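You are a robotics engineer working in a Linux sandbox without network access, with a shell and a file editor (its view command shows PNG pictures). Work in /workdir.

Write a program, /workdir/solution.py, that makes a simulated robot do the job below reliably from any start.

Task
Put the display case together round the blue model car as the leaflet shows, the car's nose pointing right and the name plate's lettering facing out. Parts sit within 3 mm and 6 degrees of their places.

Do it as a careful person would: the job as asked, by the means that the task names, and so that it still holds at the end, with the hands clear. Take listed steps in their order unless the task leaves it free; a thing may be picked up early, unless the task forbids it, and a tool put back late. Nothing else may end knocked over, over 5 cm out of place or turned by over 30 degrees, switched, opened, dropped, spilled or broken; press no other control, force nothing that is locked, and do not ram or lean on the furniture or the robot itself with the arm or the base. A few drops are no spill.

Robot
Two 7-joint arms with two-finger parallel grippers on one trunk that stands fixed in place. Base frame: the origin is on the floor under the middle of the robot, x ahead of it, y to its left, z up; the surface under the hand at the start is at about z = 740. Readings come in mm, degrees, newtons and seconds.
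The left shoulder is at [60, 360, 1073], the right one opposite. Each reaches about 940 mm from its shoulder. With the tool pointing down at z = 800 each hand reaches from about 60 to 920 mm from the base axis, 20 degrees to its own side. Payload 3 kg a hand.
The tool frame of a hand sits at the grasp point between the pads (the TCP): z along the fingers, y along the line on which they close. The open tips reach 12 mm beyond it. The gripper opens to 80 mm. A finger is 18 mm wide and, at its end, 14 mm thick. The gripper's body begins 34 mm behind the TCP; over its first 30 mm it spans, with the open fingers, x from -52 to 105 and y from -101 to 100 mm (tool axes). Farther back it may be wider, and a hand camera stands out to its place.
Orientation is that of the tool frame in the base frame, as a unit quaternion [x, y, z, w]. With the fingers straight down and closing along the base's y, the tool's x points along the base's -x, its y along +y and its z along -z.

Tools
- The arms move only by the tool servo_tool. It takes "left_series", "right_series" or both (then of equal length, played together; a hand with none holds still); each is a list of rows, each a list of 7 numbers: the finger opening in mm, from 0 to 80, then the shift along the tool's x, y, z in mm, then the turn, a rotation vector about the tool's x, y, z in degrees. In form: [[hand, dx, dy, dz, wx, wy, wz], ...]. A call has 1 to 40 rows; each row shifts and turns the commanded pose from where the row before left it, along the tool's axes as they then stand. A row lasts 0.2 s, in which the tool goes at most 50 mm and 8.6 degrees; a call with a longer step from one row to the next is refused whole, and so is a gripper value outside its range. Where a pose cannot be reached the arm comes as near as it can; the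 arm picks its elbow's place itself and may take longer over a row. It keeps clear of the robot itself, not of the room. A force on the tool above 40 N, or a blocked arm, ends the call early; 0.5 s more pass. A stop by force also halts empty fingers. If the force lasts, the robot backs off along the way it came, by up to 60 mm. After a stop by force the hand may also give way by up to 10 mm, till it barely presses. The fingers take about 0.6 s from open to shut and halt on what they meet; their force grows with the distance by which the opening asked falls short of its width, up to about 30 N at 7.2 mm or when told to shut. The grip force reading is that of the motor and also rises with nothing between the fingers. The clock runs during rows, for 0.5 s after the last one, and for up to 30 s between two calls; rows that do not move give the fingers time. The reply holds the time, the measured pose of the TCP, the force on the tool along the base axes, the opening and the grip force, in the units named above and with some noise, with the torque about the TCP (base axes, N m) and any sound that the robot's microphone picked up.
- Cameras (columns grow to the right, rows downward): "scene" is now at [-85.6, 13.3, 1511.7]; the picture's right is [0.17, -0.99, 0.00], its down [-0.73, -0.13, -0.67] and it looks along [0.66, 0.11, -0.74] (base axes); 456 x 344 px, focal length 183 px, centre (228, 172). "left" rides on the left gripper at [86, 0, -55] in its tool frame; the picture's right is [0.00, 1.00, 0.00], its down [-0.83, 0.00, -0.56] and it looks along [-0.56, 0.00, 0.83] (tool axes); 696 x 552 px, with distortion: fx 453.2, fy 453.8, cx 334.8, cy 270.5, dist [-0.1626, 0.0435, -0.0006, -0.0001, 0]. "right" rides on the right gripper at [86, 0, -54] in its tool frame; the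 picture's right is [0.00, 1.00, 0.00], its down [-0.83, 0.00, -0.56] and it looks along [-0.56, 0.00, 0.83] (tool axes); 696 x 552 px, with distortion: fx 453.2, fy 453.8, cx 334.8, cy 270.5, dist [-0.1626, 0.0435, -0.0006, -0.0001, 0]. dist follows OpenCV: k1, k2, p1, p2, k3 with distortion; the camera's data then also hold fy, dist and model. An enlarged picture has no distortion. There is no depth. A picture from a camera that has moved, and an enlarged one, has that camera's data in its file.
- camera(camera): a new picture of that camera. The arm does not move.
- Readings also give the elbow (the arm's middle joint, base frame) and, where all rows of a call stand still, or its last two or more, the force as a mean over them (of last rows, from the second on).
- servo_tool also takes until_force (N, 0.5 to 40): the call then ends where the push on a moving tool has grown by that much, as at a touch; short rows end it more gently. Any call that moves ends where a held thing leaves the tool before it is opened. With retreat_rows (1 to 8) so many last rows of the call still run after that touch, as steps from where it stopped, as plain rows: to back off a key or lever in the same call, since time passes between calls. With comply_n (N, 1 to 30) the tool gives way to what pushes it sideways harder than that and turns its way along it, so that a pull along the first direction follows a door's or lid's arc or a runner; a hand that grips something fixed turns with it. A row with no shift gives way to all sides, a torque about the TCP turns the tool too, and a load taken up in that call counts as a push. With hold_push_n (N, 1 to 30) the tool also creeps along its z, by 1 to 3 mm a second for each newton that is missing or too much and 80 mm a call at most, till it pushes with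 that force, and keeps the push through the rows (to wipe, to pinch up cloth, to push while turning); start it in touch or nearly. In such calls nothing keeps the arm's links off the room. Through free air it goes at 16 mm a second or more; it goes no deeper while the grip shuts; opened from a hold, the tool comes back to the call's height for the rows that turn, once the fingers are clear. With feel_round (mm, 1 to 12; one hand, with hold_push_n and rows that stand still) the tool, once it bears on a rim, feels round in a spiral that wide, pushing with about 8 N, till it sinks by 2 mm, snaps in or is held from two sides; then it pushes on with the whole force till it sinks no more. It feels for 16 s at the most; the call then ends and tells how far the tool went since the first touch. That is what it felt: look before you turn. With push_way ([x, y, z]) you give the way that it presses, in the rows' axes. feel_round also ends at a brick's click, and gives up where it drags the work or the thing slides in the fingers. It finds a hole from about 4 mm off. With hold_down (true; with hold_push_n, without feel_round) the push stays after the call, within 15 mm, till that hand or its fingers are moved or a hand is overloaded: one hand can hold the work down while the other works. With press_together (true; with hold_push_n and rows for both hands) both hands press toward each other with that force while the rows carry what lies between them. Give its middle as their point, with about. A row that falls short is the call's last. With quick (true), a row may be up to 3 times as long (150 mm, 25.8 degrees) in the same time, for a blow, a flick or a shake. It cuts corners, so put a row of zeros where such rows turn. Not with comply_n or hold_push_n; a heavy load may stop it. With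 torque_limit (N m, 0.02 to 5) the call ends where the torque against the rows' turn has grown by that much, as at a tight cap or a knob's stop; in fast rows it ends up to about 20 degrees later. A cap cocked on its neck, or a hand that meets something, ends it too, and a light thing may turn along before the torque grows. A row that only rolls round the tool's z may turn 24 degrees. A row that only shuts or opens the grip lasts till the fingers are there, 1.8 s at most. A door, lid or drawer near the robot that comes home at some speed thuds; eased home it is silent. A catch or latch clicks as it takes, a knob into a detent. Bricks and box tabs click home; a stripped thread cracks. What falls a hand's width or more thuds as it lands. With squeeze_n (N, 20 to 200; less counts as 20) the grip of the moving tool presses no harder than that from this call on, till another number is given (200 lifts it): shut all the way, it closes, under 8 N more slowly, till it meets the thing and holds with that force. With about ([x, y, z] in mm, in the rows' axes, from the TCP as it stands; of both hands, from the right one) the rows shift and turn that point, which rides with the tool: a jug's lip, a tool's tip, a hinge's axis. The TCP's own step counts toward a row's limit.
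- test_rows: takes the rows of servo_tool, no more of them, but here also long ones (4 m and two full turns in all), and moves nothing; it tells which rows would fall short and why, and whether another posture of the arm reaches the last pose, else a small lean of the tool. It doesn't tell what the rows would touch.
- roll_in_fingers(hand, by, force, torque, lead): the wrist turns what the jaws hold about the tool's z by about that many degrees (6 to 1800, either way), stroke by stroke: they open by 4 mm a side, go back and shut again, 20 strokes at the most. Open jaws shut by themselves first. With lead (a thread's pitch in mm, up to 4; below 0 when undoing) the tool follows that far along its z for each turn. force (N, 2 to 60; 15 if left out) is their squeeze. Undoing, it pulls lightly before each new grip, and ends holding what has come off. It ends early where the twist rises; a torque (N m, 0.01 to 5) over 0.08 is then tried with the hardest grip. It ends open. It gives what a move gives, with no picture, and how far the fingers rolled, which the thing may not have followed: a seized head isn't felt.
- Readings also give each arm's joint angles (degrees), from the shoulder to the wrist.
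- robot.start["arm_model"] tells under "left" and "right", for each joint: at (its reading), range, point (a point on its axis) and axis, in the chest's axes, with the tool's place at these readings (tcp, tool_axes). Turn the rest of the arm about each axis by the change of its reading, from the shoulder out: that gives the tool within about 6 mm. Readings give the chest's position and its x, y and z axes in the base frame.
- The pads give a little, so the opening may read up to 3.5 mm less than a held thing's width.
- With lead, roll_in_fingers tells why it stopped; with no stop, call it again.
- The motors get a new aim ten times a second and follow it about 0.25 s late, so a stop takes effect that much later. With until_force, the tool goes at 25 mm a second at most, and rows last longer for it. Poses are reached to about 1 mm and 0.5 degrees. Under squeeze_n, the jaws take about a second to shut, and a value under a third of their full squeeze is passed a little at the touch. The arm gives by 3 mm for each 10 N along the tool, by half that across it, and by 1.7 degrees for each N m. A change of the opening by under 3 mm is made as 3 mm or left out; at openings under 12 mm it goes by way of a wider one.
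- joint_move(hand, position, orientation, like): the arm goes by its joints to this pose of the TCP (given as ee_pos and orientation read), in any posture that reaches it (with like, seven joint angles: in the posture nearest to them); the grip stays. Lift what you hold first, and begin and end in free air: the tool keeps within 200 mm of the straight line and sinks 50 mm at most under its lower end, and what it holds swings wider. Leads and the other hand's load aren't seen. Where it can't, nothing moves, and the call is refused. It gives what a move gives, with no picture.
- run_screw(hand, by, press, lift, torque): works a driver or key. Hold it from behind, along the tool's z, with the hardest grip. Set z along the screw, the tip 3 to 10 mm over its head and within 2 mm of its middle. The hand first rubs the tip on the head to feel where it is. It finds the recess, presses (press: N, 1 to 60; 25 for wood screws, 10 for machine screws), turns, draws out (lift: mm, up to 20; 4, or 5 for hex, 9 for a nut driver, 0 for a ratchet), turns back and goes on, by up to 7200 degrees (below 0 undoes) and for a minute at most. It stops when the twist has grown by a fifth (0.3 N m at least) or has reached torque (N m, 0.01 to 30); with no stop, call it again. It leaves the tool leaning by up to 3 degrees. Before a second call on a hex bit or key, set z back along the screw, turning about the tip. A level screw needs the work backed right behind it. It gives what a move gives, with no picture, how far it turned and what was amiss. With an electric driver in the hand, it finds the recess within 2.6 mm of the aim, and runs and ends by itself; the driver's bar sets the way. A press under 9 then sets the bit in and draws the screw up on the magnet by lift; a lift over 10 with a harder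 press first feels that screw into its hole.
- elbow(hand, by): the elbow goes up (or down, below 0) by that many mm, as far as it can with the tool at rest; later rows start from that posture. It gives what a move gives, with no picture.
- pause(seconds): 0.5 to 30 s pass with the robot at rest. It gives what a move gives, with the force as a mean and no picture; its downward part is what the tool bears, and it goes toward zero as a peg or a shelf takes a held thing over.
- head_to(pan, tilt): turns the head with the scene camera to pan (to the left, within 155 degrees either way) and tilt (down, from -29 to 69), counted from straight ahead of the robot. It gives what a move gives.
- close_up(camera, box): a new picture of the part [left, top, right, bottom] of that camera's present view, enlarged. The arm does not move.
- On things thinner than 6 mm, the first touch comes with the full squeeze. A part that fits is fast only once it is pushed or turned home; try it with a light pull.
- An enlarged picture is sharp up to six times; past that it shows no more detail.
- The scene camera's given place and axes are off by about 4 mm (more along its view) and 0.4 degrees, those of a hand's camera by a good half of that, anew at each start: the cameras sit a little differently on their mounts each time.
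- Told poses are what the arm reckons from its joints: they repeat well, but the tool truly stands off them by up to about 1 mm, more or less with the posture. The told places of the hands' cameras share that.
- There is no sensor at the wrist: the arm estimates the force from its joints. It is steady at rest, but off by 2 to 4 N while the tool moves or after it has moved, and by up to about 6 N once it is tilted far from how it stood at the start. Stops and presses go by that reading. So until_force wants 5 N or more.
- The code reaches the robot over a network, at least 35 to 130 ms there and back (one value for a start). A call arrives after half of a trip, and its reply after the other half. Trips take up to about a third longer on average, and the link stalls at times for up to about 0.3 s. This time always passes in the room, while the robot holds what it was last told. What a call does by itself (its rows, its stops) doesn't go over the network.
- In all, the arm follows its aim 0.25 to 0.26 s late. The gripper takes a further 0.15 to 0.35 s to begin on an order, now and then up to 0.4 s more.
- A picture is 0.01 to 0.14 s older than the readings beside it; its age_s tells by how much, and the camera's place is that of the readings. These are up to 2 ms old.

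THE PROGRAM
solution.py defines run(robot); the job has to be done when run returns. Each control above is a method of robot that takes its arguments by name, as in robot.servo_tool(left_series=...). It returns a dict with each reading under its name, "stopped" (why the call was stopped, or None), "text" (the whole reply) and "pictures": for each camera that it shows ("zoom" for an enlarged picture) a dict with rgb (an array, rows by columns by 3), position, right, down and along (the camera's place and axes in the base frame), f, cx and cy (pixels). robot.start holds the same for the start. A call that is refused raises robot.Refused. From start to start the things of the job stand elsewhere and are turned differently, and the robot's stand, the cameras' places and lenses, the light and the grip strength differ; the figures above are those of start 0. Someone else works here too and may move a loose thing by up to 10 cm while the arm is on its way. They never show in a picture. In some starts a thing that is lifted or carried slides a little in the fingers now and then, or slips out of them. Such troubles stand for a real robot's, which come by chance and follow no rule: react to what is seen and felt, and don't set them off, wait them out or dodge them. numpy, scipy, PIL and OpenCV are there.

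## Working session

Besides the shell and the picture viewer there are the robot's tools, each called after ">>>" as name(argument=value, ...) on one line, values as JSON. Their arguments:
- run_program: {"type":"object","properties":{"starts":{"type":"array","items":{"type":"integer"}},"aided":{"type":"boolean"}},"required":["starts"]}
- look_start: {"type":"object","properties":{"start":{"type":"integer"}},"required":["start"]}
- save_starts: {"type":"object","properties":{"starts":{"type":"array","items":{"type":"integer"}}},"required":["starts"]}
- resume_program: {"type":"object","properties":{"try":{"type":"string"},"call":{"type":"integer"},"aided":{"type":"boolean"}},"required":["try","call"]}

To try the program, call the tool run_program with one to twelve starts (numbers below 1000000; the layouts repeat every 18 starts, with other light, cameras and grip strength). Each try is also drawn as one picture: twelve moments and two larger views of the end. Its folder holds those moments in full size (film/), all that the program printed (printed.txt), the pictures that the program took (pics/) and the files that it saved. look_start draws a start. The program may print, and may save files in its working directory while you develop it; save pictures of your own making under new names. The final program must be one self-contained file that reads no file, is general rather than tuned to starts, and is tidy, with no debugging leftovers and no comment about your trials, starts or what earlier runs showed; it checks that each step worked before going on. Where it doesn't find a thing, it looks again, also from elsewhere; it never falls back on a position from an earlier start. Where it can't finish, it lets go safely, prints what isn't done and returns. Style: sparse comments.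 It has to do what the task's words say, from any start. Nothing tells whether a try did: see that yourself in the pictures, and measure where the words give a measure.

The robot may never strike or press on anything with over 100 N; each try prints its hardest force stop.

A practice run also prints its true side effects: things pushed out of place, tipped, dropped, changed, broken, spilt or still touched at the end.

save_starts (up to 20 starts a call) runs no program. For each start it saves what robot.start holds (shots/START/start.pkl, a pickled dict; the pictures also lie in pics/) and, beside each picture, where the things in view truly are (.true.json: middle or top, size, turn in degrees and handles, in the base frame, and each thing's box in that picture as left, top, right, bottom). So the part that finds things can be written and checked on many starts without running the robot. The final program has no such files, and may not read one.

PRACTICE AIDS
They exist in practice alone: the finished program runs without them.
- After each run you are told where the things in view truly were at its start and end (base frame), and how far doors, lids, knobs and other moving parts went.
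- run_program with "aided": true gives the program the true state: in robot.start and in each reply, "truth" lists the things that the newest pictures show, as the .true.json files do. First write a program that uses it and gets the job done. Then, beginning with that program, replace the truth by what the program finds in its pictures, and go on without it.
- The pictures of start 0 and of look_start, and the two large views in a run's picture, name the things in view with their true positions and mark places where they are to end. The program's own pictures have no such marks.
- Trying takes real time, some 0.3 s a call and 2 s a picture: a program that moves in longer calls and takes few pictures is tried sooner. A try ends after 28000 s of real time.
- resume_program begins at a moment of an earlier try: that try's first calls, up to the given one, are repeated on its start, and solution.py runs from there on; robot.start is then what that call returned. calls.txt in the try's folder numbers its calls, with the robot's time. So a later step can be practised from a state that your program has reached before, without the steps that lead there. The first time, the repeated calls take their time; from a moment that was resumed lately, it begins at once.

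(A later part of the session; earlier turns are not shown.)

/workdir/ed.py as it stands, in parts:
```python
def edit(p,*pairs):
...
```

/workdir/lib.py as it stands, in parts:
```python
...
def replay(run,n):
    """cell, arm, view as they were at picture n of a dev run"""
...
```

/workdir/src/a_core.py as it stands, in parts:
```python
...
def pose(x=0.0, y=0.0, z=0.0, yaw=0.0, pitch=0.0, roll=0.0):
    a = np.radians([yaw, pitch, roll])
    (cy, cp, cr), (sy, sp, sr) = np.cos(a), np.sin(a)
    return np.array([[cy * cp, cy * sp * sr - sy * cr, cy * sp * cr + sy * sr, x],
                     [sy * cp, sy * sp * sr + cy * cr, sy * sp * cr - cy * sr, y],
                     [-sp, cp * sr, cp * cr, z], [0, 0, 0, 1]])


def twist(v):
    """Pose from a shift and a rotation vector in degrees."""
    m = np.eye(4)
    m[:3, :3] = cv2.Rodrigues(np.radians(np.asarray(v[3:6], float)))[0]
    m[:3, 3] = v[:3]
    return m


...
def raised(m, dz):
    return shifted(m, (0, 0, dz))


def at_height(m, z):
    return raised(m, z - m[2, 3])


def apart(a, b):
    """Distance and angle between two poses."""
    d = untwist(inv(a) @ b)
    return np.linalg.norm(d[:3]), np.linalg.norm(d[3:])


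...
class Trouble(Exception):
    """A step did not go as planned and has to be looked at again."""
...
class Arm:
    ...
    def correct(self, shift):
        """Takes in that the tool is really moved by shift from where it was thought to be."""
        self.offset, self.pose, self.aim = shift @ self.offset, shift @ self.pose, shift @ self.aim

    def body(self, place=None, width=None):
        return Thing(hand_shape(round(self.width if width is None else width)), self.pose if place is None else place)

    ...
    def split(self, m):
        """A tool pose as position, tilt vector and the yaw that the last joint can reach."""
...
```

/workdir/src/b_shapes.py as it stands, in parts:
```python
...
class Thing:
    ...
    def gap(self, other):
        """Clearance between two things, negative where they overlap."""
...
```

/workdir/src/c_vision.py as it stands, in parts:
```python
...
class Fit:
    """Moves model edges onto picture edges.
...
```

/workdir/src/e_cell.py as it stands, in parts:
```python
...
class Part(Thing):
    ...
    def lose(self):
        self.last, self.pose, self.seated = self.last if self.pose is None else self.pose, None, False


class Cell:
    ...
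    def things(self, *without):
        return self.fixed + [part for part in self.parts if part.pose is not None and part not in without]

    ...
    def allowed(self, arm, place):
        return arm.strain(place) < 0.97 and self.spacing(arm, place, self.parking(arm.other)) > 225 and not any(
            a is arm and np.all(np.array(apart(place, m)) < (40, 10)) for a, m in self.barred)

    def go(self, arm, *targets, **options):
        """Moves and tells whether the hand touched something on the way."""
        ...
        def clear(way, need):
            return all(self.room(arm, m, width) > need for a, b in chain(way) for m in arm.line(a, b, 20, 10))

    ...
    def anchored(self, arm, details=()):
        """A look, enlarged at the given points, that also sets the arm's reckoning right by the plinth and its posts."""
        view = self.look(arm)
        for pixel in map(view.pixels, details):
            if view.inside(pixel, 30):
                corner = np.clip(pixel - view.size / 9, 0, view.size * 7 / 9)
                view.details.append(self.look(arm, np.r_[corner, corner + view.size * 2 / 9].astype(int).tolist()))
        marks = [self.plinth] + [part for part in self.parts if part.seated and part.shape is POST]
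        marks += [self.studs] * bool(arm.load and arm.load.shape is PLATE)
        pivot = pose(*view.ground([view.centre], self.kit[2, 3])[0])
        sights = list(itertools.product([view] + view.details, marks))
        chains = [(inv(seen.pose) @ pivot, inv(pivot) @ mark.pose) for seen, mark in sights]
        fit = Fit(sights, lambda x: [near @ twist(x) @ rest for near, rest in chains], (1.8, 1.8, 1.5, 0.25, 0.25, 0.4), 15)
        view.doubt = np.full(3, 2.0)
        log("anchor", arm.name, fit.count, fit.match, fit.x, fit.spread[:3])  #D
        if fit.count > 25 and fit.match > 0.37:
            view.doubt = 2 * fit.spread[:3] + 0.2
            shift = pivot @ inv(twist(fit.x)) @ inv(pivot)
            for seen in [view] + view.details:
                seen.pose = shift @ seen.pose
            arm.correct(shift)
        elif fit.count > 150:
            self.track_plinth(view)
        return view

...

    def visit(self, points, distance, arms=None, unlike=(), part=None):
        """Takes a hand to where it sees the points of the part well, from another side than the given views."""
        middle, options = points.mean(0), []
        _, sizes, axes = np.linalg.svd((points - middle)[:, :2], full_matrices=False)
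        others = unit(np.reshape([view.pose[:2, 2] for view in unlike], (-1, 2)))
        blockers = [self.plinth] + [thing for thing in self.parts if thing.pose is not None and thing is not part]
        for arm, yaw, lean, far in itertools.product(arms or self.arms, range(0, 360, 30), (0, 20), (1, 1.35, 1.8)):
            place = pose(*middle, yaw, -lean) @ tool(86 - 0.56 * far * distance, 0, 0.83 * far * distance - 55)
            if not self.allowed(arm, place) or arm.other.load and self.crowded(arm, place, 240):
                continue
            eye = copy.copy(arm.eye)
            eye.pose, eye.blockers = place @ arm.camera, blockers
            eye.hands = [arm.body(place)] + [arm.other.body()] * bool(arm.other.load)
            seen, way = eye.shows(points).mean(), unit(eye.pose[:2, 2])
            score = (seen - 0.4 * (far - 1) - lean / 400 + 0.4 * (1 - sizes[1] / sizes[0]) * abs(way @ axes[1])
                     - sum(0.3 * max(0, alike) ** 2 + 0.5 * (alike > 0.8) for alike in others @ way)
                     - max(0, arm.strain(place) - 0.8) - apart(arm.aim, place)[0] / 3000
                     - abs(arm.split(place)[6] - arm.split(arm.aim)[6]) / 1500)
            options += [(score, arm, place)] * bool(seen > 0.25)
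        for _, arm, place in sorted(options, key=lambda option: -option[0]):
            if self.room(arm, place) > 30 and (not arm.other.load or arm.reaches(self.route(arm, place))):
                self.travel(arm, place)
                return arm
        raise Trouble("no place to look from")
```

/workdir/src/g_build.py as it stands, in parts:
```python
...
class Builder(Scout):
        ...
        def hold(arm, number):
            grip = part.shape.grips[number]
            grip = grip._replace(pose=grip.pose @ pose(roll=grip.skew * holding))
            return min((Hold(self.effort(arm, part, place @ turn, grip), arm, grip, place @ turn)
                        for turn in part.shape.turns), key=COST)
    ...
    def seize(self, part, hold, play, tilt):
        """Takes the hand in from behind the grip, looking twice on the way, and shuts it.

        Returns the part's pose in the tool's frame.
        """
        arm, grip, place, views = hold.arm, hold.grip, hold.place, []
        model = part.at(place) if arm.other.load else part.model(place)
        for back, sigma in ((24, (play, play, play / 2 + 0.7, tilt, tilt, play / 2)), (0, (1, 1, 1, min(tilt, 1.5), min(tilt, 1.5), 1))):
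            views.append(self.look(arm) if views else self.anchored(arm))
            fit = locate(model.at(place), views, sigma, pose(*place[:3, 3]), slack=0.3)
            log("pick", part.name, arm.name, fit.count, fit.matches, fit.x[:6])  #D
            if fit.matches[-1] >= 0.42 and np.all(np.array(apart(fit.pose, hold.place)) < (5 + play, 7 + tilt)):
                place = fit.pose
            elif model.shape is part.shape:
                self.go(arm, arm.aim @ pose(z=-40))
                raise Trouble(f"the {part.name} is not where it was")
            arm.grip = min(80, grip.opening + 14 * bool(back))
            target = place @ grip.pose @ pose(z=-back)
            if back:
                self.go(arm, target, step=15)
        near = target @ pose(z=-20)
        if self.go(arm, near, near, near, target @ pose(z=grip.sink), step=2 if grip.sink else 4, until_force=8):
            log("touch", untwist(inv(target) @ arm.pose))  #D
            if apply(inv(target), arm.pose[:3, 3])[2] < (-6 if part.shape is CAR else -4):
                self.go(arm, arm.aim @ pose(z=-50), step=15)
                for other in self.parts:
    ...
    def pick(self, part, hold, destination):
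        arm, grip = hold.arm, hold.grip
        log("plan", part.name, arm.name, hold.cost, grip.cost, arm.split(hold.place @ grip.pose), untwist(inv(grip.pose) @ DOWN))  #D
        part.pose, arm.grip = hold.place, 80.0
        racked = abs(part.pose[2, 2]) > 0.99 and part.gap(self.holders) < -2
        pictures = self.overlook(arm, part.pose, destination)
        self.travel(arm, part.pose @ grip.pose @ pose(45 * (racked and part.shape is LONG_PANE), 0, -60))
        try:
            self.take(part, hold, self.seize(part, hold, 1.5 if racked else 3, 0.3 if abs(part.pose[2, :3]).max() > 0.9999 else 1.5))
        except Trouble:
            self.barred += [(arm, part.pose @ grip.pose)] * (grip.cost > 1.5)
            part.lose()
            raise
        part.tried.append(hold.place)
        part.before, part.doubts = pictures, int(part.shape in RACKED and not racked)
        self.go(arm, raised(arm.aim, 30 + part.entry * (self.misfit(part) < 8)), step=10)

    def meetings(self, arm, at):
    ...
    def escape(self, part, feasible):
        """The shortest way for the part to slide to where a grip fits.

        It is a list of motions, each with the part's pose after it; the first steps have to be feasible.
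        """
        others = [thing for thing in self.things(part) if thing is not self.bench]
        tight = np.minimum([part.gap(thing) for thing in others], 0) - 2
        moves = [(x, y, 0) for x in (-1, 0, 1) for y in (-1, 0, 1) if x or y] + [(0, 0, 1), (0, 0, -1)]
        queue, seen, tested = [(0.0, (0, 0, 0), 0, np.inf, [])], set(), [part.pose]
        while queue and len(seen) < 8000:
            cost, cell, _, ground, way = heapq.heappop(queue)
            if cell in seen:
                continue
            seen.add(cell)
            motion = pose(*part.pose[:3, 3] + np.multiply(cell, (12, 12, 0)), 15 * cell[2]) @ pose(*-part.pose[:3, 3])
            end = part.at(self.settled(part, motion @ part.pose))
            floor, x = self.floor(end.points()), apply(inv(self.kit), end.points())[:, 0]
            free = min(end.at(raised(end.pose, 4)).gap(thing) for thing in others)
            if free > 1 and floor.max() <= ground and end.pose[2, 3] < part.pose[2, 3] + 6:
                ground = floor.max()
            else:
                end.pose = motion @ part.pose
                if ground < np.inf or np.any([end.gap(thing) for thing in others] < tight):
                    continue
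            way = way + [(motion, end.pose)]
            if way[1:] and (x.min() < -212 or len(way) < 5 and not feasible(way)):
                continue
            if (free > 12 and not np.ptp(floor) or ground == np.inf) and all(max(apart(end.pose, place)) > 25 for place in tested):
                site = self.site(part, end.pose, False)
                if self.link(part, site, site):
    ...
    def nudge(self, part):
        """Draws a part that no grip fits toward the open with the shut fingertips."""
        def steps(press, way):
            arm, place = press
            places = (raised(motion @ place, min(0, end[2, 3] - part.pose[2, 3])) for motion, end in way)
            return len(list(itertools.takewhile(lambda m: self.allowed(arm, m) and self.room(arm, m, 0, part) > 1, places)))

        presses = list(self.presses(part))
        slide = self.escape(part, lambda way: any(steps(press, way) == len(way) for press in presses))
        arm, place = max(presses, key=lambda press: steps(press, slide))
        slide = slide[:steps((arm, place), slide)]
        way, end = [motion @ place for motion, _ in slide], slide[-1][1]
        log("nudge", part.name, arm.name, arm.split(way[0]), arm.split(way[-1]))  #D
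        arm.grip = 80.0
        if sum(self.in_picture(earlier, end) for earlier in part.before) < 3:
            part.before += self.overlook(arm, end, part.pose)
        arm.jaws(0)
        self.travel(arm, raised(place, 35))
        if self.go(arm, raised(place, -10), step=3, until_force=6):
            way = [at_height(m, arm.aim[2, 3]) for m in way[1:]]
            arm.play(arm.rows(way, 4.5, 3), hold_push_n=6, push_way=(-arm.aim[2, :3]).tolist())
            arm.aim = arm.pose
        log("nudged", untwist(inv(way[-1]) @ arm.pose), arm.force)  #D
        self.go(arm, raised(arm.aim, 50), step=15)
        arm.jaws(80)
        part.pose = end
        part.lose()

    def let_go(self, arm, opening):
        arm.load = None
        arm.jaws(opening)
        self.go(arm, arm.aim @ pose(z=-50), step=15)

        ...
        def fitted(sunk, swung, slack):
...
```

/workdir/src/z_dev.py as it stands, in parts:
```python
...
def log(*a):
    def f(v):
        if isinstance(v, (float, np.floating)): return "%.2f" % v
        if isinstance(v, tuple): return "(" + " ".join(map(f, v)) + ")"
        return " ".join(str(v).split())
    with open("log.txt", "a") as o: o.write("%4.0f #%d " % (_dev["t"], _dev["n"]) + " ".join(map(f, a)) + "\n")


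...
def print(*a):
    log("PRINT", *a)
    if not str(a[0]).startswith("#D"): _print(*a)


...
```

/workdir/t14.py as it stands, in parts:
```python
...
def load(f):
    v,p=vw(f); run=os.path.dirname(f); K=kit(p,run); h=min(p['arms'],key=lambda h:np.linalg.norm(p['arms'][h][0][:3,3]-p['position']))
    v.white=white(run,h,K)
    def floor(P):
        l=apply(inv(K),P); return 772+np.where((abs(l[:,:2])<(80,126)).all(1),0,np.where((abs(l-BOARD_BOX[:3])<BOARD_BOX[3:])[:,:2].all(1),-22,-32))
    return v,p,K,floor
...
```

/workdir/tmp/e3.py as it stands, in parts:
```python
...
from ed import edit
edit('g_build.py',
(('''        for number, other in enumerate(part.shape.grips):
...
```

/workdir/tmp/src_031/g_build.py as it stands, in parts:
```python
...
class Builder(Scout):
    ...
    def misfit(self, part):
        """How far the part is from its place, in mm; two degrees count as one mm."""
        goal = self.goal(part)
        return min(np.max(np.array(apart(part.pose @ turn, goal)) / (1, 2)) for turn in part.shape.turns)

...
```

```bash
cd /workdir; grep -n -E "^ ?(4[4-9][0-9]|50[0-9]) " runs/040_start9/log.txt | cut -c1-330 | tail -22; grep -n -i -E "stop|N " runs/040_start9/printed.txt | head; cat tmp/then.py
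```

```text
168: 441 #78 anchor right 582 0.77 [-0.39 -1.27 -0.19 -0.09 -0.04 -0.03] [0.15 0.19 0.28]
169: 445 #79 anchor right 634 0.72 [ 0.66 -2.57 -0.79 -0.13 -0.16 0.06] [0.3 0.11 0.39]
170: 450 #80 anchor right 445 0.77 [ 0.71 0.1 -0.32 -0.04 -0.07 0.02] [0.11 0.09 0.24]
171: 450 #80 trace corner post 0.86 [ 3.57 -145.26 -8.77 -105.08 56.39 -110.49]
172: 458 #81 anchor right 376 0.78 [-0.43 -0.66 -0.61 -0.05 -0.03 -0.04] [0.18 0.15 0.17]
173: 458 #81 recognise corner post ([0.55] 0.84 0.83 0.06) [ 4.14 -147.16 -14.72 -61.86 79.76 -79.75]
174: 466 #82 anchor right 248 0.78 [ 1.72 -2.58 -0.45 0.04 -0.11 -0.02] [0.18 0.09 0.27]
175: 466 #82 recognise corner post ([0.55 0.47] 0.84 0.83 0.06) [ 4.08 -147.09 -15. -61.93 79.68 -79.67]
176: 466 #82 FOUND corner post [ 4. -147. -15.] tilt 90 true 90 err [-0. 0.1 -0.4]
177: 466 #82 nudge corner post right [ 442.96 -135.27 778.45 -15. -0. -0. 60. ] [ 480.46 -139.82 778.45 -14.49 -3.88 -0. 75. ]
178: 489 #82 !! servo_tool right stopped in row 11 (right hand): the force on the tool passed its limit at 172 N (the readings are from after the stop); the commanded pose is now the measured one [] [ 452.6 -141.2 779.9] [ 72.5 27.2 -36. 142. 7.9 22.2 -43.6]
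179: 489 #82 nudged [ 9.05 26.26 -2.97 -1.08 -0.23 0.04] [-0.6 3.2 4.8]
180: 493 #82 follow right 4 -91.92 7.80 2 [ 79.2 18.9 -44.4 143.8 -0.1 28.4 -38.9]
181: 494 #82 !! joint_move right None [] [ 452. -141.2 829.7] [ 58. 14.6 -25.4 143.4 -14.6 29.3 -28.6]
182: 496 #83 anchor right 584 0.76 [-0.3 -1.31 -0.41 -0.08 -0.05 -0.01] [0.15 0.19 0.28]
183: 501 #84 anchor right 636 0.72 [ 0.77 -2.71 -0.81 -0.11 -0.14 0.06] [0.3 0.12 0.38]
184: 506 #85 anchor right 446 0.78 [ 0.78 -0.17 -0.15 -0.03 -0.05 0.02] [0.11 0.09 0.24]
185: 506 #85 trace corner post 0.86 [ 5.77 -147.36 -8.85 96.11 -59.32 -102.71]
_FROM = ("035_start13", 63, 13)
def _then(self):
    part = self.parts[5]
    self.pick(part, *self.plan(part, self.goal(part), lambda s: True))
    arm = next(a for a in self.arms if a.load)
    self.look(arm)
    self.bring(part)
    raise Failure("end")
```

```bash
cd /workdir; cat src/c_vision.py; cat ed.py
```

```text
# ---------------------------------------------------------------- vision

FAR = 1e4


class View:
    def __init__(self, picture, mount=np.eye(4)):
        self.rgb = cv2.GaussianBlur(np.asarray(picture["rgb"], np.float32), (0, 0), 0.6)
        u, _, vt = np.linalg.svd(np.array([picture["right"], picture["down"], picture["along"]], float).T)
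        self.told = np.eye(4)
        self.told[:3, :3], self.told[:3, 3] = u @ vt, picture["position"]
        self.pose = self.told @ mount
        self.size = np.array(self.rgb.shape[1::-1])
        self.focal = np.array([picture["f"], picture.get("fy") or picture["f"]], float)
        self.centre = np.array([picture["cx"], picture["cy"]], float) - 0.5
        self.dist = np.array(picture["dist"] if picture.get("dist") is not None else np.zeros(5), float)
        self.hands, self.blockers, self.details, self.white = [], [], [], np.ones(3, np.float32)

    def project(self, local):
        """Pixels of points given in the camera's frame."""
        x, y = np.moveaxis(local[..., :2] / np.maximum(local[..., 2:], 1e-3), -1, 0)
        k1, k2, p1, p2, k3 = self.dist
        r2 = np.minimum(x * x + y * y, 2.0)
        g = 1 + r2 * (k1 + r2 * (k2 + r2 * k3))
        bent = [x * g + 2 * p1 * x * y + p2 * (r2 + 2 * x * x), y * g + p1 * (r2 + 2 * y * y) + 2 * p2 * x * y]
        return np.stack(bent, -1) * self.focal + self.centre

    def pixels(self, points):
        return self.project(apply(inv(self.pose), points))

    def rays(self, pixels):
        flat = (np.asarray(pixels, float) - self.centre) / self.focal
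        flat = cv2.undistortPoints(flat.reshape(-1, 1, 2), np.eye(3), self.dist).reshape(-1, 2)
        return unit(np.c_[flat, np.ones(len(flat))]) @ self.pose[:3, :3].T

    def ground(self, pixels, z):
        rays = self.rays(pixels)
        return self.pose[:3, 3] + rays * (z - self.pose[2, 3]) / rays[:, 2:]

    def inside(self, pixels, border=4):
        return ((pixels > border) & (pixels < self.size - 1 - border)).all(-1)

    def shows(self, points, own=None):
        """Which points are in plain sight; own is the thing that they belong to, where it is now."""
        seen = self.inside(self.pixels(points))
        others = [thing for thing in self.blockers if not own or thing.original is not own.original]
        for thing in self.hands + others + [own] * bool(own):
            if thing.pose is not None:
                boxes = thing.shape.core if thing is own else thing.shape.cover
                seen &= thing.pierced(self.pose[:3, 3], points - self.pose[:3, 3], boxes) > 1
        return seen

    def sample(self, pixels, image=None):
        image = self.rgb if image is None else image
        flat = pixels.reshape(-1, pixels.shape[-2], 2).astype(np.float32)
        values = cv2.remap(image, flat, None, cv2.INTER_LINEAR, borderMode=cv2.BORDER_REPLICATE)
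        return values.reshape(pixels.shape[:-1] + image.shape[2:])

    def lattice(self, step):
        return np.stack(np.meshgrid(*(np.arange(step / 2, n, step) - 0.5 for n in self.size)), -1)

    def enlarged(self, image, how=cv2.INTER_LINEAR):
        return cv2.resize(image.astype(np.float32), tuple(self.size.tolist()), interpolation=how)

    def depths(self, things, step=2):
        """For each pixel, how far off the nearest of the things is."""
        pixels = self.lattice(step)
        rays, depth = self.rays(pixels), np.full(pixels.size // 2, FAR)
        for thing in things:
            for boxes in thing.shape.boxes[:, None]:
                depth = np.minimum(depth, thing.pierced(self.pose[:3, 3], rays, boxes))
        return self.enlarged(depth.reshape(pixels.shape[:2]), cv2.INTER_NEAREST)

    def since(self, earlier, z):
        """A view of only what differs from an earlier one from the same place, of things at about height z."""
        earlier, view = copy.copy(earlier), copy.copy(self)
        earlier.pose = self.pose @ inv(self.told) @ earlier.told
        pixels = self.lattice(8)
        rays = self.rays(pixels)
        points = self.pose[:3, 3] + rays * (z - self.pose[2, 3]) / np.minimum(rays[:, 2:], -0.3)
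        flow = self.enlarged(earlier.pixels(points).reshape(pixels.shape) - pixels)
        old, new = np.log(earlier.sample(self.lattice(1) + flow) + 12), np.log(self.rgb + 12)
        gain = np.median(new - old)
        old, new = (np.minimum(image, np.log(255) + min(gain, 0)).astype(np.float32) for image in (old + gain, new))
        low, high = cv2.erode(old, None), cv2.dilate(old, None)
        view.ratio, view.leeway = new - np.clip(new, low, high), (high - low).min(2)
        view.rgb = np.clip(128 + 300 * view.ratio, 0, 255)
        return view

    def crossings(self, pixels, normals, reach, most=5):
        """Offsets and weights of the clearest edges that cross each normal within reach."""
        steps = np.arange(-reach - 2, reach + 2.1, 0.5)
        sideways = normals[:, ::-1] * (1, -1)
        strip = np.array([self.sample((pixels + k * sideways)[:, None] + steps[:, None] * normals[:, None])
                          for k in (-2, -1, 0, 1, 2)])
        line = strip.mean(0)
        slope = np.linalg.norm(line[:, 2:] - line[:, :-2], axis=2)
        skew = np.linalg.norm(strip[3:].sum(0) - strip[:2].sum(0), axis=2)[:, 1:-1] / 6
        level = np.linalg.norm(line[:, 1:-1], axis=2) + 40
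        a, b, c = slope[:, :-2], slope[:, 1:-1], slope[:, 2:]
        contrast = (np.maximum(slope - 2 * skew, 0) / level)[:, 1:-1]
        weight = np.where((b > a) & (b >= c), contrast ** 2 / (contrast ** 2 + 0.03 ** 2), 0)
        offset = steps[2:-2] + 0.25 * np.clip((a - c) / np.minimum(a - 2 * b + c, -1e-6), -1, 1)
        best = np.argsort(-weight, 1)[:, :most]
        return np.take_along_axis(offset, best, 1), np.take_along_axis(weight, best, 1)


class Fit:
    """Moves model edges onto picture edges.

    sights are (view, thing) pairs. vary(x) gives for each the pose of the thing in the camera's
    frame; x starts from zero and is expected within about sigma.
    """

    def __init__(self, sights, vary, sigma, starts=40):
        self.sights, self.vary, self.sigma = sights, vary, np.asarray(sigma, float)
        self.u = np.zeros(len(self.sigma))
        self.match, self.least, self.count, self.spread, self.matches = 0.0, 0.0, 0, self.sigma, np.zeros(len(sights))
        for n in (starts, 1, 1):
            self.step(n)
        self.x = self.u * self.sigma

    def step(self, starts):
        nudges = np.vstack([np.zeros(len(self.u)), np.eye(len(self.u)) * 0.01])
        poses = [self.vary((self.u + d) * self.sigma) for d in nudges]
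        slopes, offsets, weights, owners = [], [], [], []
        for i, (view, thing) in enumerate(self.sights):
            placed = thing.at(view.pose @ poses[0][i])
            edges = thing.shape.edges
            edges = edges[view.shows(apply(placed.pose, edges[:, :3]), placed)]
            if len(edges) < 3:
                continue
            uv = np.array([view.project(apply(p[i], edges[:, :3])) for p in poses])
            normals = unit(view.project(apply(poses[0][i], edges[:, :3] + edges[:, 3:])) - uv[0])[:, ::-1] * (1, -1)
            slope = ((uv[1:] - uv[0]) * normals).sum(2).T / 0.01
            blur = np.hypot(1, thing.shape.rough * view.focal[0] / apply(poses[0][i], edges[:, :3])[:, 2:])
            reach = np.clip(2.5 * np.median(np.linalg.norm(slope, axis=1)), 5, 40) if starts > 1 else 3 * np.median(blur) + 1
            offset, weight = view.crossings(uv[0], normals, round(reach), 8 if starts > 1 else 3)
            slopes.append(slope / blur), offsets.append(offset / blur), weights.append(weight)
            owners += [i] * len(slope)
        if not slopes:
            return
        slope, offset, weight = map(np.vstack, (slopes, offsets, weights))
        rng = np.random.default_rng(0)
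        d = np.vstack([np.zeros(len(self.u)), 1.2 * rng.standard_normal((40 * starts - 40, len(self.u)))])
        coarse = np.clip(0.25 * np.median(np.linalg.norm(slope, axis=1)), 1.5, 4) if starts > 1 else 1.0
        if starts > 1:
            some = rng.permutation(len(slope))[:120]
            miss = offset[some] - (d @ slope[some].T)[..., None]
            score = (weight[some] / (1 + (miss / coarse) ** 2)).max(2).mean(1) - 0.004 * (d ** 2).sum(1)
            d = d[np.r_[0, np.argsort(-score)[:starts]]]
        for width in np.geomspace(coarse, 0.8, 10 if starts > 1 else 5):
            miss = offset - (d @ slope.T)[..., None]
            near = weight * np.exp(-0.5 * (miss / width) ** 2)
            share = near / (near.sum(2, keepdims=True) + 0.2) / (2 * width) ** 2
            normal = (share.sum(2)[:, None] * slope.T) @ slope + np.eye(len(self.u))
            pull = (share * miss).sum(2) @ slope - self.u - d
            d = d + np.linalg.solve(normal, pull[..., None])[..., 0]
        match = near.max(2).mean(1)
        best = np.argmax(match - 0.004 * ((self.u + d) ** 2).sum(1))
        self.u, self.match, self.count = self.u + d[best], match[best], len(slope)
        counts = np.bincount(owners, minlength=len(self.sights))
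        self.matches = np.bincount(owners, near[best].max(1), len(self.sights)) / np.maximum(counts, 1)
        self.least = self.matches[counts > 12].min(initial=self.match)
        self.spread = np.sqrt(np.diag(np.linalg.inv(normal[best]))) * self.sigma


def locate(thing, views, sigma, pivot=None, starts=20, slack=1.2):
    """The thing's pose refined in the views.

    sigma holds shifts and turns in the pivot's frame; earlier views may be off from the last by slack.
    """
    pivot = thing.pose if pivot is None else pivot
    rest = inv(pivot) @ thing.pose
    before = [inv(view.pose) @ pivot for view in views]

    def vary(x):
        place = twist(x) @ rest
        return [shifted(m @ place, off) for m, off in zip(before, np.r_[x[6:], 0, 0, 0].reshape(-1, 3))]

    fit = Fit([(view, thing) for view in views], vary, np.r_[sigma, [slack] * (3 * len(views) - 3)], starts)
    fit.pose = pivot @ twist(fit.x) @ rest
    return fit
def edit(p,*pairs):
    p='/workdir/src/'+p; s=open(p).read()
    for a,b in pairs:
        if isinstance(a,tuple):
            i=s.index(a[0]); j=s.index(a[1],i) if a[1] else len(s); s=s[:i]+b+s[j:]
        else:
            assert a in s,(p,a); s=s.replace(a,b)
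    open(p,'w').write(s)
```

```bash
cd /workdir; cat src/d_search.py
```

```text
# ---------------------------------------------------------------- search


def find_board(view):
    """Kit frame and score from the green board with the plinth on it, seen from afar."""
    red, green, blue = np.moveaxis(view.rgb + 10, 2, 0)
    tint = np.clip((np.log(green / np.sqrt(red * blue)) - 0.15) / 0.15, -1, 1) * (green > red)
    tint = np.where(green > red, tint, -1).astype(np.float32)
    cells = grid(np.arange(0, 1300, 5), np.arange(-1000, 1000, 5), (0,)).reshape(260, 400, 3)
    x, y = np.meshgrid(np.arange(-260, 261, 5), np.arange(-430, 431, 5), indexing="ij")
    best = (-1.0, None)
    maps = []
    for z in (BOARD, 0):
        pixels = view.pixels(cells + (0, 0, TABLE_HEIGHT - TABLE + z))
        maps.append((view.sample(pixels, tint) * view.inside(pixels)).astype(np.float32))
    for yaw in range(-30, 31, 2):
        local = apply(pose(yaw=-yaw), np.stack([x, y, 0 * x], -1))
        out = (abs(local - BOARD_BOX[:3]) - BOARD_BOX[3:])[..., :2].max(-1)
        off = (abs(local[..., :2]) - (80, 126)).max(-1)
        board = 1.0 * ((out < 0) & (off > 25)) - 2.0 * ((out > 0) & (out < 30))
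        plinth = -3.0 * (off < 0)
        score = sum(cv2.matchTemplate(m, t.astype(np.float32), cv2.TM_CCORR) for m, t in zip(maps, (board, plinth)))
        i, j = np.unravel_index(score.argmax(), score.shape)
        value = score[i, j] / (abs(board).sum() + abs(plinth).sum())
        if value > best[0]:
            best = (value, pose(5.0 * i + 260, 5.0 * j - 570, TABLE_HEIGHT - TABLE, yaw))
    return best


def find_leaflet(views, kit):
    """The line along which the leaflet stands on the table, as a pose in the kit frame, or None."""
    cells = grid(np.arange(200, 340, 2), np.arange(-250, 251, 5), (TABLE,))
    points, wood = apply(kit, cells), np.zeros(len(cells))
    for view in views:
        red, _, blue = np.log(view.sample(view.pixels(points)[None])[0] / view.white + 8).T
        wood += view.shows(points) * (2 * ramp(red - blue, 0.15, 0.35) - 1)

    def score(line):
        behind = apply(inv(line), cells)[:, 0]
        return (wood * np.sign(-behind) * (abs(behind) < 16)).sum()

    line = max((pose(x, 0, TABLE, yaw) for x in range(220, 320, 2) for yaw in range(-16, 17)), key=score)
    return line if score(line) > 250 else None


def ramp(value, start, end):
    return np.clip((value - start) / (end - start), 0, 1).astype(np.float32)


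def tints(view):
    """How much each pixel looks like each paint."""
    rgb = np.log(view.rgb / view.white + 8)
    red, blue = rgb[..., 0] - rgb[..., 1], rgb[..., 2] - rgb[..., 1]
    around = cv2.medianBlur(np.clip(rgb[..., 2] * 45, 0, 255).astype(np.uint8), 21) / 45
    return {"blue": ramp(blue - red / 2, 0.3, 0.5),
            "gold": ramp(blue, -0.5, -0.75) * ramp(red, -0.35, -0.25),
            "cyan": ramp(rgb[..., 2] - around, 0.05, 0.2) * ramp(blue, -0.14, -0.06) * ramp(red, 0.06, 0),
            "grey": ramp(red, -0.28, -0.18) * ramp(red - blue, 0.28, 0.18) * ramp(blue, 0.25, 0.15)}


class Search:
    """Finds a thing of unknown pose by its edges and paint in one view."""

    def __init__(self, view, shape):
        self.view, self.shape, self.rng = view, shape, np.random.default_rng(0)
        image = np.log(view.rgb + 30)
        dx, dy = (cv2.Sobel(image, cv2.CV_32F, *d, ksize=3) for d in ((1, 0), (0, 1)))
        self.edges = cv2.Canny(*((1000 * d).astype(np.int16) for d in (dx, dy)), 130, 300, L2gradient=True) > 0
        twice = [cv2.GaussianBlur(v.sum(2), (0, 0), 1.2) for v in (2 * dx * dy, dx * dx - dy * dy)]
        self.angle = np.arctan2(*twice) / 2 + np.pi / 2
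        self.distance = np.array([cv2.distanceTransform(
            (~self.edges | (abs(np.sin(self.angle - k * np.pi / 12)) > 0.24)).astype(np.uint8), cv2.DIST_L2, 3)
            for k in range(12)])
        self.tints = tints(view)
        self.open = view.depths(view.hands, 8) == FAR

    def lookup(self, poses, points):
        pixels = self.view.project(points @ poses[:, :3, :3].transpose(0, 2, 1) + poses[:, None, :3, 3])
        u, v = np.moveaxis(np.clip(pixels + 0.5, 0, self.view.size - 1).astype(int), -1, 0)
        return pixels, v, u, self.view.inside(pixels) & self.open[v, u]

    def painted(self, poses):
        """Share of the paint that shows where the poses want it."""
        shares = []
        for name, points in self.shape.paint.items():
            _, v, u, seen = self.lookup(inv(self.view.pose) @ poses, points)
            shares.append((self.tints[name][v, u] * seen).sum(1) / np.maximum(seen.sum(1), len(points) / 2))
        return np.mean(shares, 0)

    def score(self, poses, edges, blur):
        local = inv(self.view.pose) @ poses
        pixels, v, u, seen = self.lookup(local, edges[:, :3])
        run = self.lookup(local, edges[:, :3] + edges[:, 3:])[0] - pixels
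        way = np.round(np.arctan2(run[..., 1], run[..., 0]) * 12 / np.pi).astype(int) % 12
        near = 1 / (1 + (self.distance[way, v, u] / blur) ** 2)
        return np.where(seen, near, 0.25).mean(1) + 0.5 * self.painted(poses)

    def seeds(self, rest, edges, floor, count):
        """Poses that lay a level edge of the resting shape along an edge in the picture."""
        name = list(self.shape.paint)[-1]
        v, u = np.nonzero(self.edges & self.open & (cv2.blur(self.tints[name], (7, 7)) > 0.12))
        level = edges[abs(edges[:, 3:] @ rest[2, :3]) < 0.3]
        if len(u) < 10:
            return np.zeros((0, 4, 4))
        i = self.rng.integers(len(u), size=count)
        pixels, angle = np.c_[u[i], v[i]], self.angle[v[i], u[i]]
        picked = level[self.rng.integers(len(level), size=count)]
        point, way = picked[:, :3] @ rest[:3, :3].T, picked[:, 3:] @ rest[:3, :3].T
        height = point[:, 2:] - apply(rest, self.shape.corners)[:, 2].min()
        z = floor(self.view.ground(pixels, floor(self.view.pose[None, :3, 3]) + height))[:, None] + height
        at = self.view.ground(pixels, z)
        run = self.view.ground(pixels + np.c_[np.cos(angle), np.sin(angle)], z) - at
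        yaw = np.arctan2(run[:, 1], run[:, 0]) - np.arctan2(way[:, 1], way[:, 0]) + np.pi * (np.arange(count) % 2)
        turn = Rotation.from_rotvec(np.outer(yaw, (0, 0, 1))).as_matrix()
        poses = np.tile(np.eye(4), (count, 1, 1))
        poses[:, :3, :3], poses[:, :3, 3] = turn @ rest[:3, :3], at - (turn @ point[..., None])[..., 0]
        return poses

    def shaken(self, poses, size):
        out, n = poses.copy(), len(poses)
        size = size * self.rng.random((n, 1))
        turn = self.rng.standard_normal((n, 3)) * size * 1.5 / self.shape.radius
        out[:, :3, :3] = Rotation.from_rotvec(turn).as_matrix() @ poses[:, :3, :3]
        out[:, :3, 3] += size * (self.rng.standard_normal((n, 3)) * (1, 1, 0)
                                 + self.rng.standard_normal((n, 1)) * unit(poses[:, :3, 3] - self.view.pose[:3, 3]))
        return out

    def candidates(self, floor, count=12000):
        found = []
        for rest in self.shape.rests:
            points = apply(rest, self.shape.edges[:, :3])
            edges = self.shape.edges[Thing(self.shape, rest).pierced(
                points + (0, 0, 300), np.tile((0.0, 0.0, -300.0), (len(points), 1)), self.shape.core) > 1]
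            edges = edges[self.rng.permutation(len(edges))[:70]]
            poses = self.seeds(rest, edges, floor, count)
            if not len(poses):
                continue
            poses = poses[np.argsort(-self.score(poses, edges[:35], 5))[:150]]
            for keep, size, blur in zip((150, 100, 60, 40, 30, 20, 20, 20), np.geomspace(10, 2, 8), np.geomspace(5, 2, 8)):
                tries = self.shaken(poses.repeat(1200 // len(poses), 0), size).reshape(len(poses), -1, 4, 4)
                tries[:, 0] = poses
                scores = self.score(tries.reshape(-1, 4, 4), edges, blur).reshape(len(poses), -1)
                order = np.argsort(-scores.max(1))[:keep]
                poses, best = tries[order, scores.argmax(1)[order]], scores.max(1)[order]
            found += zip(best, poses)
        return distinct([place for _, place in sorted(found, key=lambda pair: -pair[0])], self.shape)[:6]


class Trace:
    """Finds a thing by covering what has changed in several views with its silhouette.

    Each view tells where the thing was before and which others have moved since; these are left out of account.
    """

    def __init__(self, views, solid, floor):
        self.views, self.shape, self.floor, self.rng = views, views[0].old.shape, floor, np.random.default_rng(0)
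        self.signs, self.depths = [], [view.depths(solid) for view in views]
        for view in views:
            hue, light = np.ptp(view.ratio, axis=2), abs(view.ratio).max(2)
            new = np.maximum(ramp(hue - 0.3 * light, 0.015, 0.05), ramp(view.ratio.max(2), 0.3, 0.5))
            same = ramp(light, 0.05, 0.02) * ramp(view.leeway, 0.16, 0.06)
            was, masked = (cv2.blur(1.0 * (view.depths(things) < FAR), (5, 5)) for things in ([view.old], view.moved + view.hands))
            self.signs.append(np.where(was > 0.99, same - 0.1 * new, (new - same) * (was < 0.01)) * (masked < 0.01))
        self.guesses = self.candidates(views[0].old.pose)

    def score(self, poses, count, blur):
        """The area in the pictures that speaks for each pose less that which speaks against it, and all its area."""
        faces = self.shape.skin(count)
        points = faces[:, :3] @ poses[:, :3, :3].transpose(0, 2, 1) + poses[:, None, :3, 3]
        normals = faces[:, 3:] @ poses[:, :3, :3].transpose(0, 2, 1)
        above = points[..., 2] - self.floor(points.reshape(-1, 3)).reshape(points.shape[:2])
        unlikely = np.maximum(-above - 2, 0).mean(1) / 2 + np.maximum(above.min(1) - 30, 0) / 200
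        total, whole = -unlikely * abs(faces[:, 3:]).sum(), 0
        for view, signs, depth in zip(self.views, self.signs, self.depths):
            rays, pixels = points - view.pose[:3, 3], view.pixels(points)
            area = np.maximum(-(normals * rays).sum(2), 0) * view.focal.prod() / np.maximum(rays @ view.pose[:3, 2], 50) ** 3
            area *= view.inside(pixels) & (np.linalg.norm(rays, axis=2) < view.sample(pixels, depth) + 6)
            total += (area * view.sample(pixels, cv2.GaussianBlur(signs, (0, 0), blur))).sum(1)
            whole += area.sum(1)
        return total, whole

    def support(self, place):
        """From 1 where the pictures bear the place out to -1 where they rule it out."""
        total, whole = self.score(place[None], 80, 1.5)
        return max(total[0] / (whole[0] + 300), -1)

    def seeds(self, view, signs, count):
        """Poses that put a point of the shape, resting or tilted, on a changed pixel."""
        v, u = np.nonzero(cv2.blur(signs, (5, 5)) > 0.5)
        if not len(u):
            return []
        heights = self.floor(view.pose[None, :3, 3]) - 10 + 90 * self.rng.random((count, 1)) ** 2
        points = view.ground(np.c_[u, v][self.rng.integers(len(u), size=count)], heights)
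        turns = (Rotation.from_rotvec(self.rng.random((count, 1)) * (0, 0, 2 * np.pi))
                 * Rotation.from_rotvec(self.rng.standard_normal((count, 3)) * self.rng.random((count, 1)) ** 2))
        poses = np.array(self.shape.rests)[self.rng.integers(len(self.shape.rests), size=count)]
        poses[:, :3, :3] = turns.as_matrix() @ poses[:, :3, :3]
        inner = self.rng.uniform(-0.6, 0.6, (count, 3, 1)) * self.shape.boxes[0, 3:, None]
        poses[:, :3, 3] = points - (poses[:, :3, :3] @ inner)[..., 0]
        return list(poses)

    def shaken(self, poses, size):
        out, n, half = poses.copy(), len(poses), self.shape.boxes[0, 3:]
        steps = size * self.rng.standard_normal((n, 6)) * self.rng.random((n, 1)) * (self.rng.random((n, 6)) < 0.6)
        out[:, :3, :3] = poses[:, :3, :3] @ Rotation.from_rotvec(steps[:, 3:] / np.sqrt(half @ half - half ** 2)).as_matrix()
        out[:, :3, 3] += steps[:, :3]
        return out

    def candidates(self, old):
        poses = np.array(sum(map(self.seeds, self.views, self.signs, itertools.repeat(4000)), [old]))
        poses = poses[np.argsort(-self.score(poses, 15, 6)[0])[:200]]
        for left in np.linspace(1, 0, 24):
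            tries = self.shaken(poses.repeat(1200 // len(poses), 0), 2 * 8 ** left).reshape(len(poses), -1, 4, 4)
            tries[:, 0] = poses
            scores = self.score(tries.reshape(-1, 4, 4), 25 if left > 0.5 else 80, 1.5 * 4 ** left)[0].reshape(len(poses), -1)
            order = np.argsort(-scores.max(1))[:int(12 * 16 ** left)]
            poses = tries[order, scores.argmax(1)[order]]
        return distinct(poses, self.shape)[:4]


def distinct(places, shape, limits=(10, 15)):
    kept, turns = [], LONG_PANE.turns if shape is PLATE else shape.turns
    for place in places:
        if all(np.any(np.array(apart(place @ turn, other)) > limits) for other in kept for turn in turns):
            kept.append(place)
    return kept


def plate_evidence(views, place):
    """Above zero where the views bear out lettering on the plate's front and holes in its foot."""
    def brightness(view, normal, points):
        points, normal = apply(place, points), place[:3, :3] @ normal
        if unit(view.pose[:3, 3] - points.mean(0)) @ normal > 0.35 and view.shows(points, own).mean() > 0.9:
            return np.log(view.sample(view.pixels(points)[None])[0, :, :2].mean(1) + 15)

    own = Thing(PLATE, place)
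    own.original = next((thing for thing in views[0].blockers if thing.shape is PLATE), own)
    total = 0.0
    for side in (-1, 1):
        letters, holes = [], []
        for view in views:
            face = brightness(view, (0, side, 0), grid(np.arange(-22, 22), (6.1 * side,), (-2, 0, 2)))
            if face is not None:
                letters.append(abs(np.diff(face.reshape(-1, 3).mean(1))).mean())
            face = brightness(view, (0, 0, side), grid(np.r_[-33:-18, 19:34], (-1, 0, 1), (9.1 * side,)))
            if face is not None:
                ends = face.reshape(2, 15, 3).mean(2)
                holes.append((ends[:, [0, 1, -2, -1]].mean(1) - ends[:, 4:11].min(1)).min())
        for values, limit in ((letters, 0.07), (holes, 0.18)):
            total -= side * np.clip(max(values) / limit - 1, -1, 1) if values else 0
    return total
```

```bash
cd /workdir; cat > tmp/e1.py <<'EOF'
from ed import edit
edit('e_cell.py',
(("        fit = Fit(sights, lambda x: [near","    def visit("), '''        fitted = functools.partial(Fit, sights, lambda x: [near @ twist(x) @ rest for near, rest in chains])
        fit, view.doubt = fitted((1.8, 1.8, 1.5, 0.25, 0.25, 0.4), 15), np.full(3, 2.0)
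        log("anchor", arm.name, fit.count, fit.match, fit.x, fit.spread[:3])  #D
        if fit.count > 150 and fit.match < 0.4:
            wide = fitted((10, 10, 1.5, 0.1, 0.1, 3), 80)
            log("track", wide.match, wide.x)  #D
            if wide.match > max(0.5, fit.match + 0.2) and np.abs(wide.x[[0, 1, 5]] * (1, 1, 2)).max() > 4:
                for thing in [self.plinth, self.studs] + [part for part in self.parts if part.seated]:
                    thing.pose = pivot @ pose(*wide.x[:2], 0, wide.x[5]) @ inv(pivot) @ thing.pose
                raise Trouble("the plinth has moved")
        if fit.count > 25 and fit.match > 0.37:
            view.doubt = 2 * fit.spread[:3] + 0.2
            shift = pivot @ inv(twist(fit.x)) @ inv(pivot)
            for seen in [view] + view.details:
                seen.pose = shift @ seen.pose
            arm.correct(shift)
        return view

'''))
edit('g_build.py',
(("        def steps(press, way):","        log(\"nudge\""), '''        others = [thing for thing in self.things(part) if thing is not self.bench]

        def rooms(press, way):
            arm, place = press
            for motion, end in way:
                hand = arm.body(raised(motion @ place, min(0, end[2, 3] - part.pose[2, 3])), 0)
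                room = min(map(hand.gap, others))
                if room < 2 or hand.gap(self.bench) < 1 or not self.allowed(arm, hand.pose):
                    break
                yield min(room, 10)

        presses = list(self.presses(part))
        slide = self.escape(part, lambda way: any(len(list(rooms(press, way))) == len(way) for press in presses))
        arm, place = max(presses, key=lambda press: sum(200 + room for room in rooms(press, slide)))
        slide = slide[:len(list(rooms((arm, place), slide)))]
        way, end = [motion @ place for motion, _ in slide], slide[-1][1]
'''),
(("        if self.go(arm, raised(place, -10), step=3","        log(\"nudged\""), '''        self.anchored(arm)
        for first in range(0, len(way) - 1, 3):
            if not self.go(arm, way[first], raised(way[first], -12), step=2, until_force=6):
                break
            z = arm.aim[2, 3] - 1.5
            self.go(arm, at_height(way[first], z))
            if self.go(arm, *(at_height(m, z) for m in way[first + 1:first + 4]), step=2, turn=1.2, until_force=12):
                break
            self.go(arm, raised(arm.aim, 8))
'''),
('''        self.go(arm, raised(arm.aim, 30 + part.entry * (self.misfit(part) < 8)), step=10)
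''','''        if self.go(arm, raised(arm.aim, 30 + part.entry * (self.misfit(part) < 8)), step=5, until_force=22):
            self.go(arm, at_height(arm.aim, (hold.place @ grip.pose)[2, 3]), step=3, until_force=20)
            self.barred.append((arm, hold.place @ grip.pose))
            self.let_go(arm, grip.opening)
            part.lose()
            raise Trouble(f"the {part.name} is caught")
'''))
EOF
python tmp/e1.py; grep -h " anchor " runs/036_*/log.txt runs/040_*/log.txt | awk '{print $5, $6}' > tmp/anch.txt; python -c "
import numpy as np
a=np.loadtxt('tmp/anch.txt'); m=a[a[:,0]>150,1]; print(len(m), np.percentile(m,[0.5,1,2,5,10,25,50,90]))"; grep -H " track " runs/03[3-9]_*/log.txt runs/040_*/log.txt | cut -c1-110 | head -30
```

```text
1674 [0.18365 0.2873  0.35    0.4465  0.52    0.62    0.71    0.83   ]
runs/033_start3/log.txt: 360 #75 track 0.54 [12.12 10.18 -3.08 0.02 0.05 -0.08]
runs/033_start8/log.txt: 450 #77 track 0.35 [14.55 18.12 2.02 -0.01 0.01 0.17]
runs/033_start8/log.txt: 454 #78 track 0.54 [ 2.94 -26.43 0.97 -0. -0.01 0.17]
runs/033_start8/log.txt: 485 #79 track 0.41 [ 5.4 -23.58 0.89 0.02 -0.01 -0.3 ]
runs/033_start8/log.txt: 496 #80 track 0.66 [-16.19 -19.21 -0.62 0. 0. -0.37]
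runs/033_start8/log.txt: 508 #82 track 0.23 [-3.9 2.35 0.82 0.01 -0.01 -0.95]
runs/033_start8/log.txt: 540 #85 track 0.61 [-3.56 5.06 1.89 -0.02 0.01 0.01]
runs/033_start8/log.txt: 546 #86 track 0.59 [ 3.35 -4.58 -0.72 -0. 0. -0.01]
runs/034_start10/log.txt:1078 #193 track 0.63 [-4.52 -0.27 -0.34 0. 0.01 -1.09]
runs/040_start1/log.txt: 463 #85 track 0.59 [-0.07 -0.75 -0.31 -0. -0.02 0.07]
runs/040_start1/log.txt: 478 #87 track 0.48 [-1.73 0.42 -0.78 -0.01 -0.01 0.07]
runs/040_start1/log.txt: 506 #92 track 0.54 [ -5.56 -27.2 0.03 0. 0.01 -1.6 ]
runs/040_start1/log.txt: 512 #93 track 0.38 [ 4.23 1.81 -0.24 0.01 -0. 1.57]
runs/040_start1/log.txt: 516 #94 track 0.45 [ 5.66 -3.89 0.08 -0. -0. 1.69]
runs/040_start1/log.txt: 523 #95 track 0.65 [ -2.12 -10.46 -0.61 0.03 -0.01 -0.18]
runs/040_start1/log.txt: 528 #96 track 0.40 [ 0.28 -3.53 -0.57 -0. 0. 0.21]
runs/040_start1/log.txt: 533 #97 track 0.67 [-2.76 15.09 -0.01 0. 0. 0.28]
runs/040_start1/log.txt: 536 #98 track 0.40 [ -3.33 -17.14 0.89 -0.01 0.01 -0.11]
runs/040_start1/log.txt: 543 #99 track 0.41 [ 5.14 -5.65 -0.37 0. 0. -0.25]
runs/040_start1/log.txt: 549 #100 track 0.62 [-10.56 -3.44 -1.5 -0.01 0. -0.1 ]
runs/040_start1/log.txt: 552 #101 track 0.35 [ 7.34 3.24 1.47 0.01 0.01 -0.19]
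runs/040_start1/log.txt: 556 #102 track 0.54 [ -4.96 -11.48 -0.73 0. 0. -0.07]
runs/040_start1/log.txt: 562 #103 track 0.49 [20.13 12.45 2.89 0. -0.01 -0.04]
runs/040_start1/log.txt: 565 #104 track 0.57 [ -1.31 -14.96 -0.32 0.02 -0.01 0.1 ]
runs/040_start1/log.txt: 567 #105 track 0.37 [-0.67 -2.12 -0.43 0.01 -0. 0. ]
runs/040_start1/log.txt: 571 #106 track 0.65 [-0.31 -3.35 -0.8 0.03 -0.01 0.15]
runs/040_start1/log.txt: 575 #107 track 0.53 [ 1.54 -3.43 -0.5 -0.01 0.01 -0.21]
runs/040_start1/log.txt: 578 #108 track 0.71 [-13.29 -3.8 -0.05 0. -0.01 0.01]
runs/040_start1/log.txt: 583 #109 track 0.45 [15.9 20.69 0.69 0.01 0.01 -0.01]
runs/040_start1/log.txt: 607 #113 track 0.77 [ 0.36 26.05 0.53 0. -0.02 -0.07]
```

```bash
cd /workdir; cat > t41.py <<'EOF'
from lib import *
import lib,re
rng=np.random.default_rng(0)
out=[]
lib.log=lambda *a: out.append(a)
def tryit(run,n,shift=None):
    c,arm=replay(run,n); out.clear()
    true=c.kit.copy()
    if shift is not None or 1:
        m=true@(pose() if shift is None else shift)@inv(c.plinth.pose)
        for t in [c.plinth,c.studs]+[p for p in c.parts if p.seated]: t.pose=m@t.pose
    try: c.anchored(arm); moved=False
    except Trouble: moved=True
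    return moved,[round(o[3] if o[0]=='anchor' else o[1],2) for o in out],apart(c.plinth.pose,true)
low=[];allv=[]
for f in glob.glob('runs/036_*/log.txt')+glob.glob('runs/040_*/log.txt'):
    run=f.split('/')[1]
    for l in open(f):
        m=re.match(r' *\d+ #(\d+) anchor \w+ (\d+) ([\d.]+)',l)
        if m and int(m[2])>150 and not (run=='040_start1' and 92<int(m[1])<115):
            d=pickle.load(open(f'runs/{run}/v{int(m[1]):03d}.pkl','rb')) if float(m[3])<0.4 else None
            if float(m[3])<0.4: low.append((run,int(m[1])))
            else: allv.append((run,int(m[1])))
print(len(low))
for r,n in low:
    x=tryit(r,n)
    if x[0] or x[1][1:] and x[1][1]>x[1][0]+0.1: print('low',r,n,x)
res=[]
for i in rng.permutation(len(allv))[:60]:
    r,n=allv[i]; s=rng.uniform(5,20); a=rng.uniform(0,6.28)
    x=tryit(r,n,pose(s*np.cos(a),s*np.sin(a),0,rng.normal()*2)); res.append((x[0],x[2][0]<3))
    if not x[0] or x[2][0]>3: print(r,n,round(s),x[0],x[1],np.round(x[2],1))
print(collections.Counter(res))
EOF
time python t41.py 2>&1 | tail -50
```

```text
38
040_start4 233 9 False [np.float64(0.58)] [8.7 0.9]
040_start1 286 14 False [np.float64(0.17), np.float64(0.36)] [14.1  3.3]
040_start1 164 10 False [np.float64(0.29), np.float64(0.47)] [10.   3.2]
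036_start25 117 15 True [np.float64(0.29), np.float64(0.55)] [3. 0.]
040_start11 146 10 False [np.float64(0.44)] [9.9 1.1]
036_start25 78 8 False [np.float64(0.46)] [7.9 0.5]
036_start22 104 13 False [np.float64(0.29), np.float64(0.34)] [13.   1.1]
040_start9 102 6 False [np.float64(0.8)] [5.6 1.6]
036_start19 71 5 False [np.float64(0.41)] [5.4 0.5]
040_start5 176 17 False [np.float64(0.11), np.float64(0.41)] [16.9  2.2]
036_start22 64 5 False [np.float64(0.71)] [5.2 1.9]
036_start24 112 15 False [np.float64(0.27), np.float64(0.35)] [15.5  2.6]
036_start24 144 15 False [np.float64(0.39), np.float64(0.49)] [14.9  2. ]
040_start4 145 5 False [np.float64(0.45)] [5.1 2.1]
040_start11 127 13 False [np.float64(0.23), np.float64(0.32)] [13.   1.9]
040_start1 82 15 False [np.float64(0.21), np.float64(0.3)] [14.8  1.5]
036_start22 107 5 False [np.float64(0.23), np.float64(0.29)] [5.4 2.2]
036_start22 121 9 False [np.float64(0.18), np.float64(0.44)] [9.5 4.5]
040_start1 179 9 False [np.float64(0.25), np.float64(0.47)] [8.6 1.6]
040_start1 171 8 False [np.float64(0.25), np.float64(0.4)] [8.3 0.1]
040_start1 159 11 False [np.float64(0.29), np.float64(0.46)] [10.6  0.1]
040_start4 29 6 False [np.float64(0.79)] [5.6 0.6]
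040_start1 288 11 False [np.float64(0.26), np.float64(0.49)] [10.8  0.9]
040_start11 84 11 False [np.float64(0.26), np.float64(0.44)] [10.9  0.3]
036_start26 38 9 False [np.float64(0.68)] [8.5 0.3]
036_start22 117 15 False [np.float64(0.17), np.float64(0.48)] [15.2  0.2]
036_start24 4 17 False [np.float64(0.4)] [17.1  1.3]
040_start11 153 7 False [np.float64(0.48)] [6.9 0.9]
036_start21 33 17 False [np.float64(0.41)] [17.   0.3]
040_start9 222 20 False [np.float64(0.39)] [19.5  4.1]
040_start5 138 17 False [np.float64(0.31), np.float64(0.28)] [16.9  2.1]
040_start1 247 17 False [np.float64(0.28), np.float64(0.33)] [17.2  0.9]
Counter({(False, np.False_): 31, (True, np.True_): 28, (True, np.False_): 1})
real	0m21.484s
user	0m24.378s
sys	0m0.794s
```

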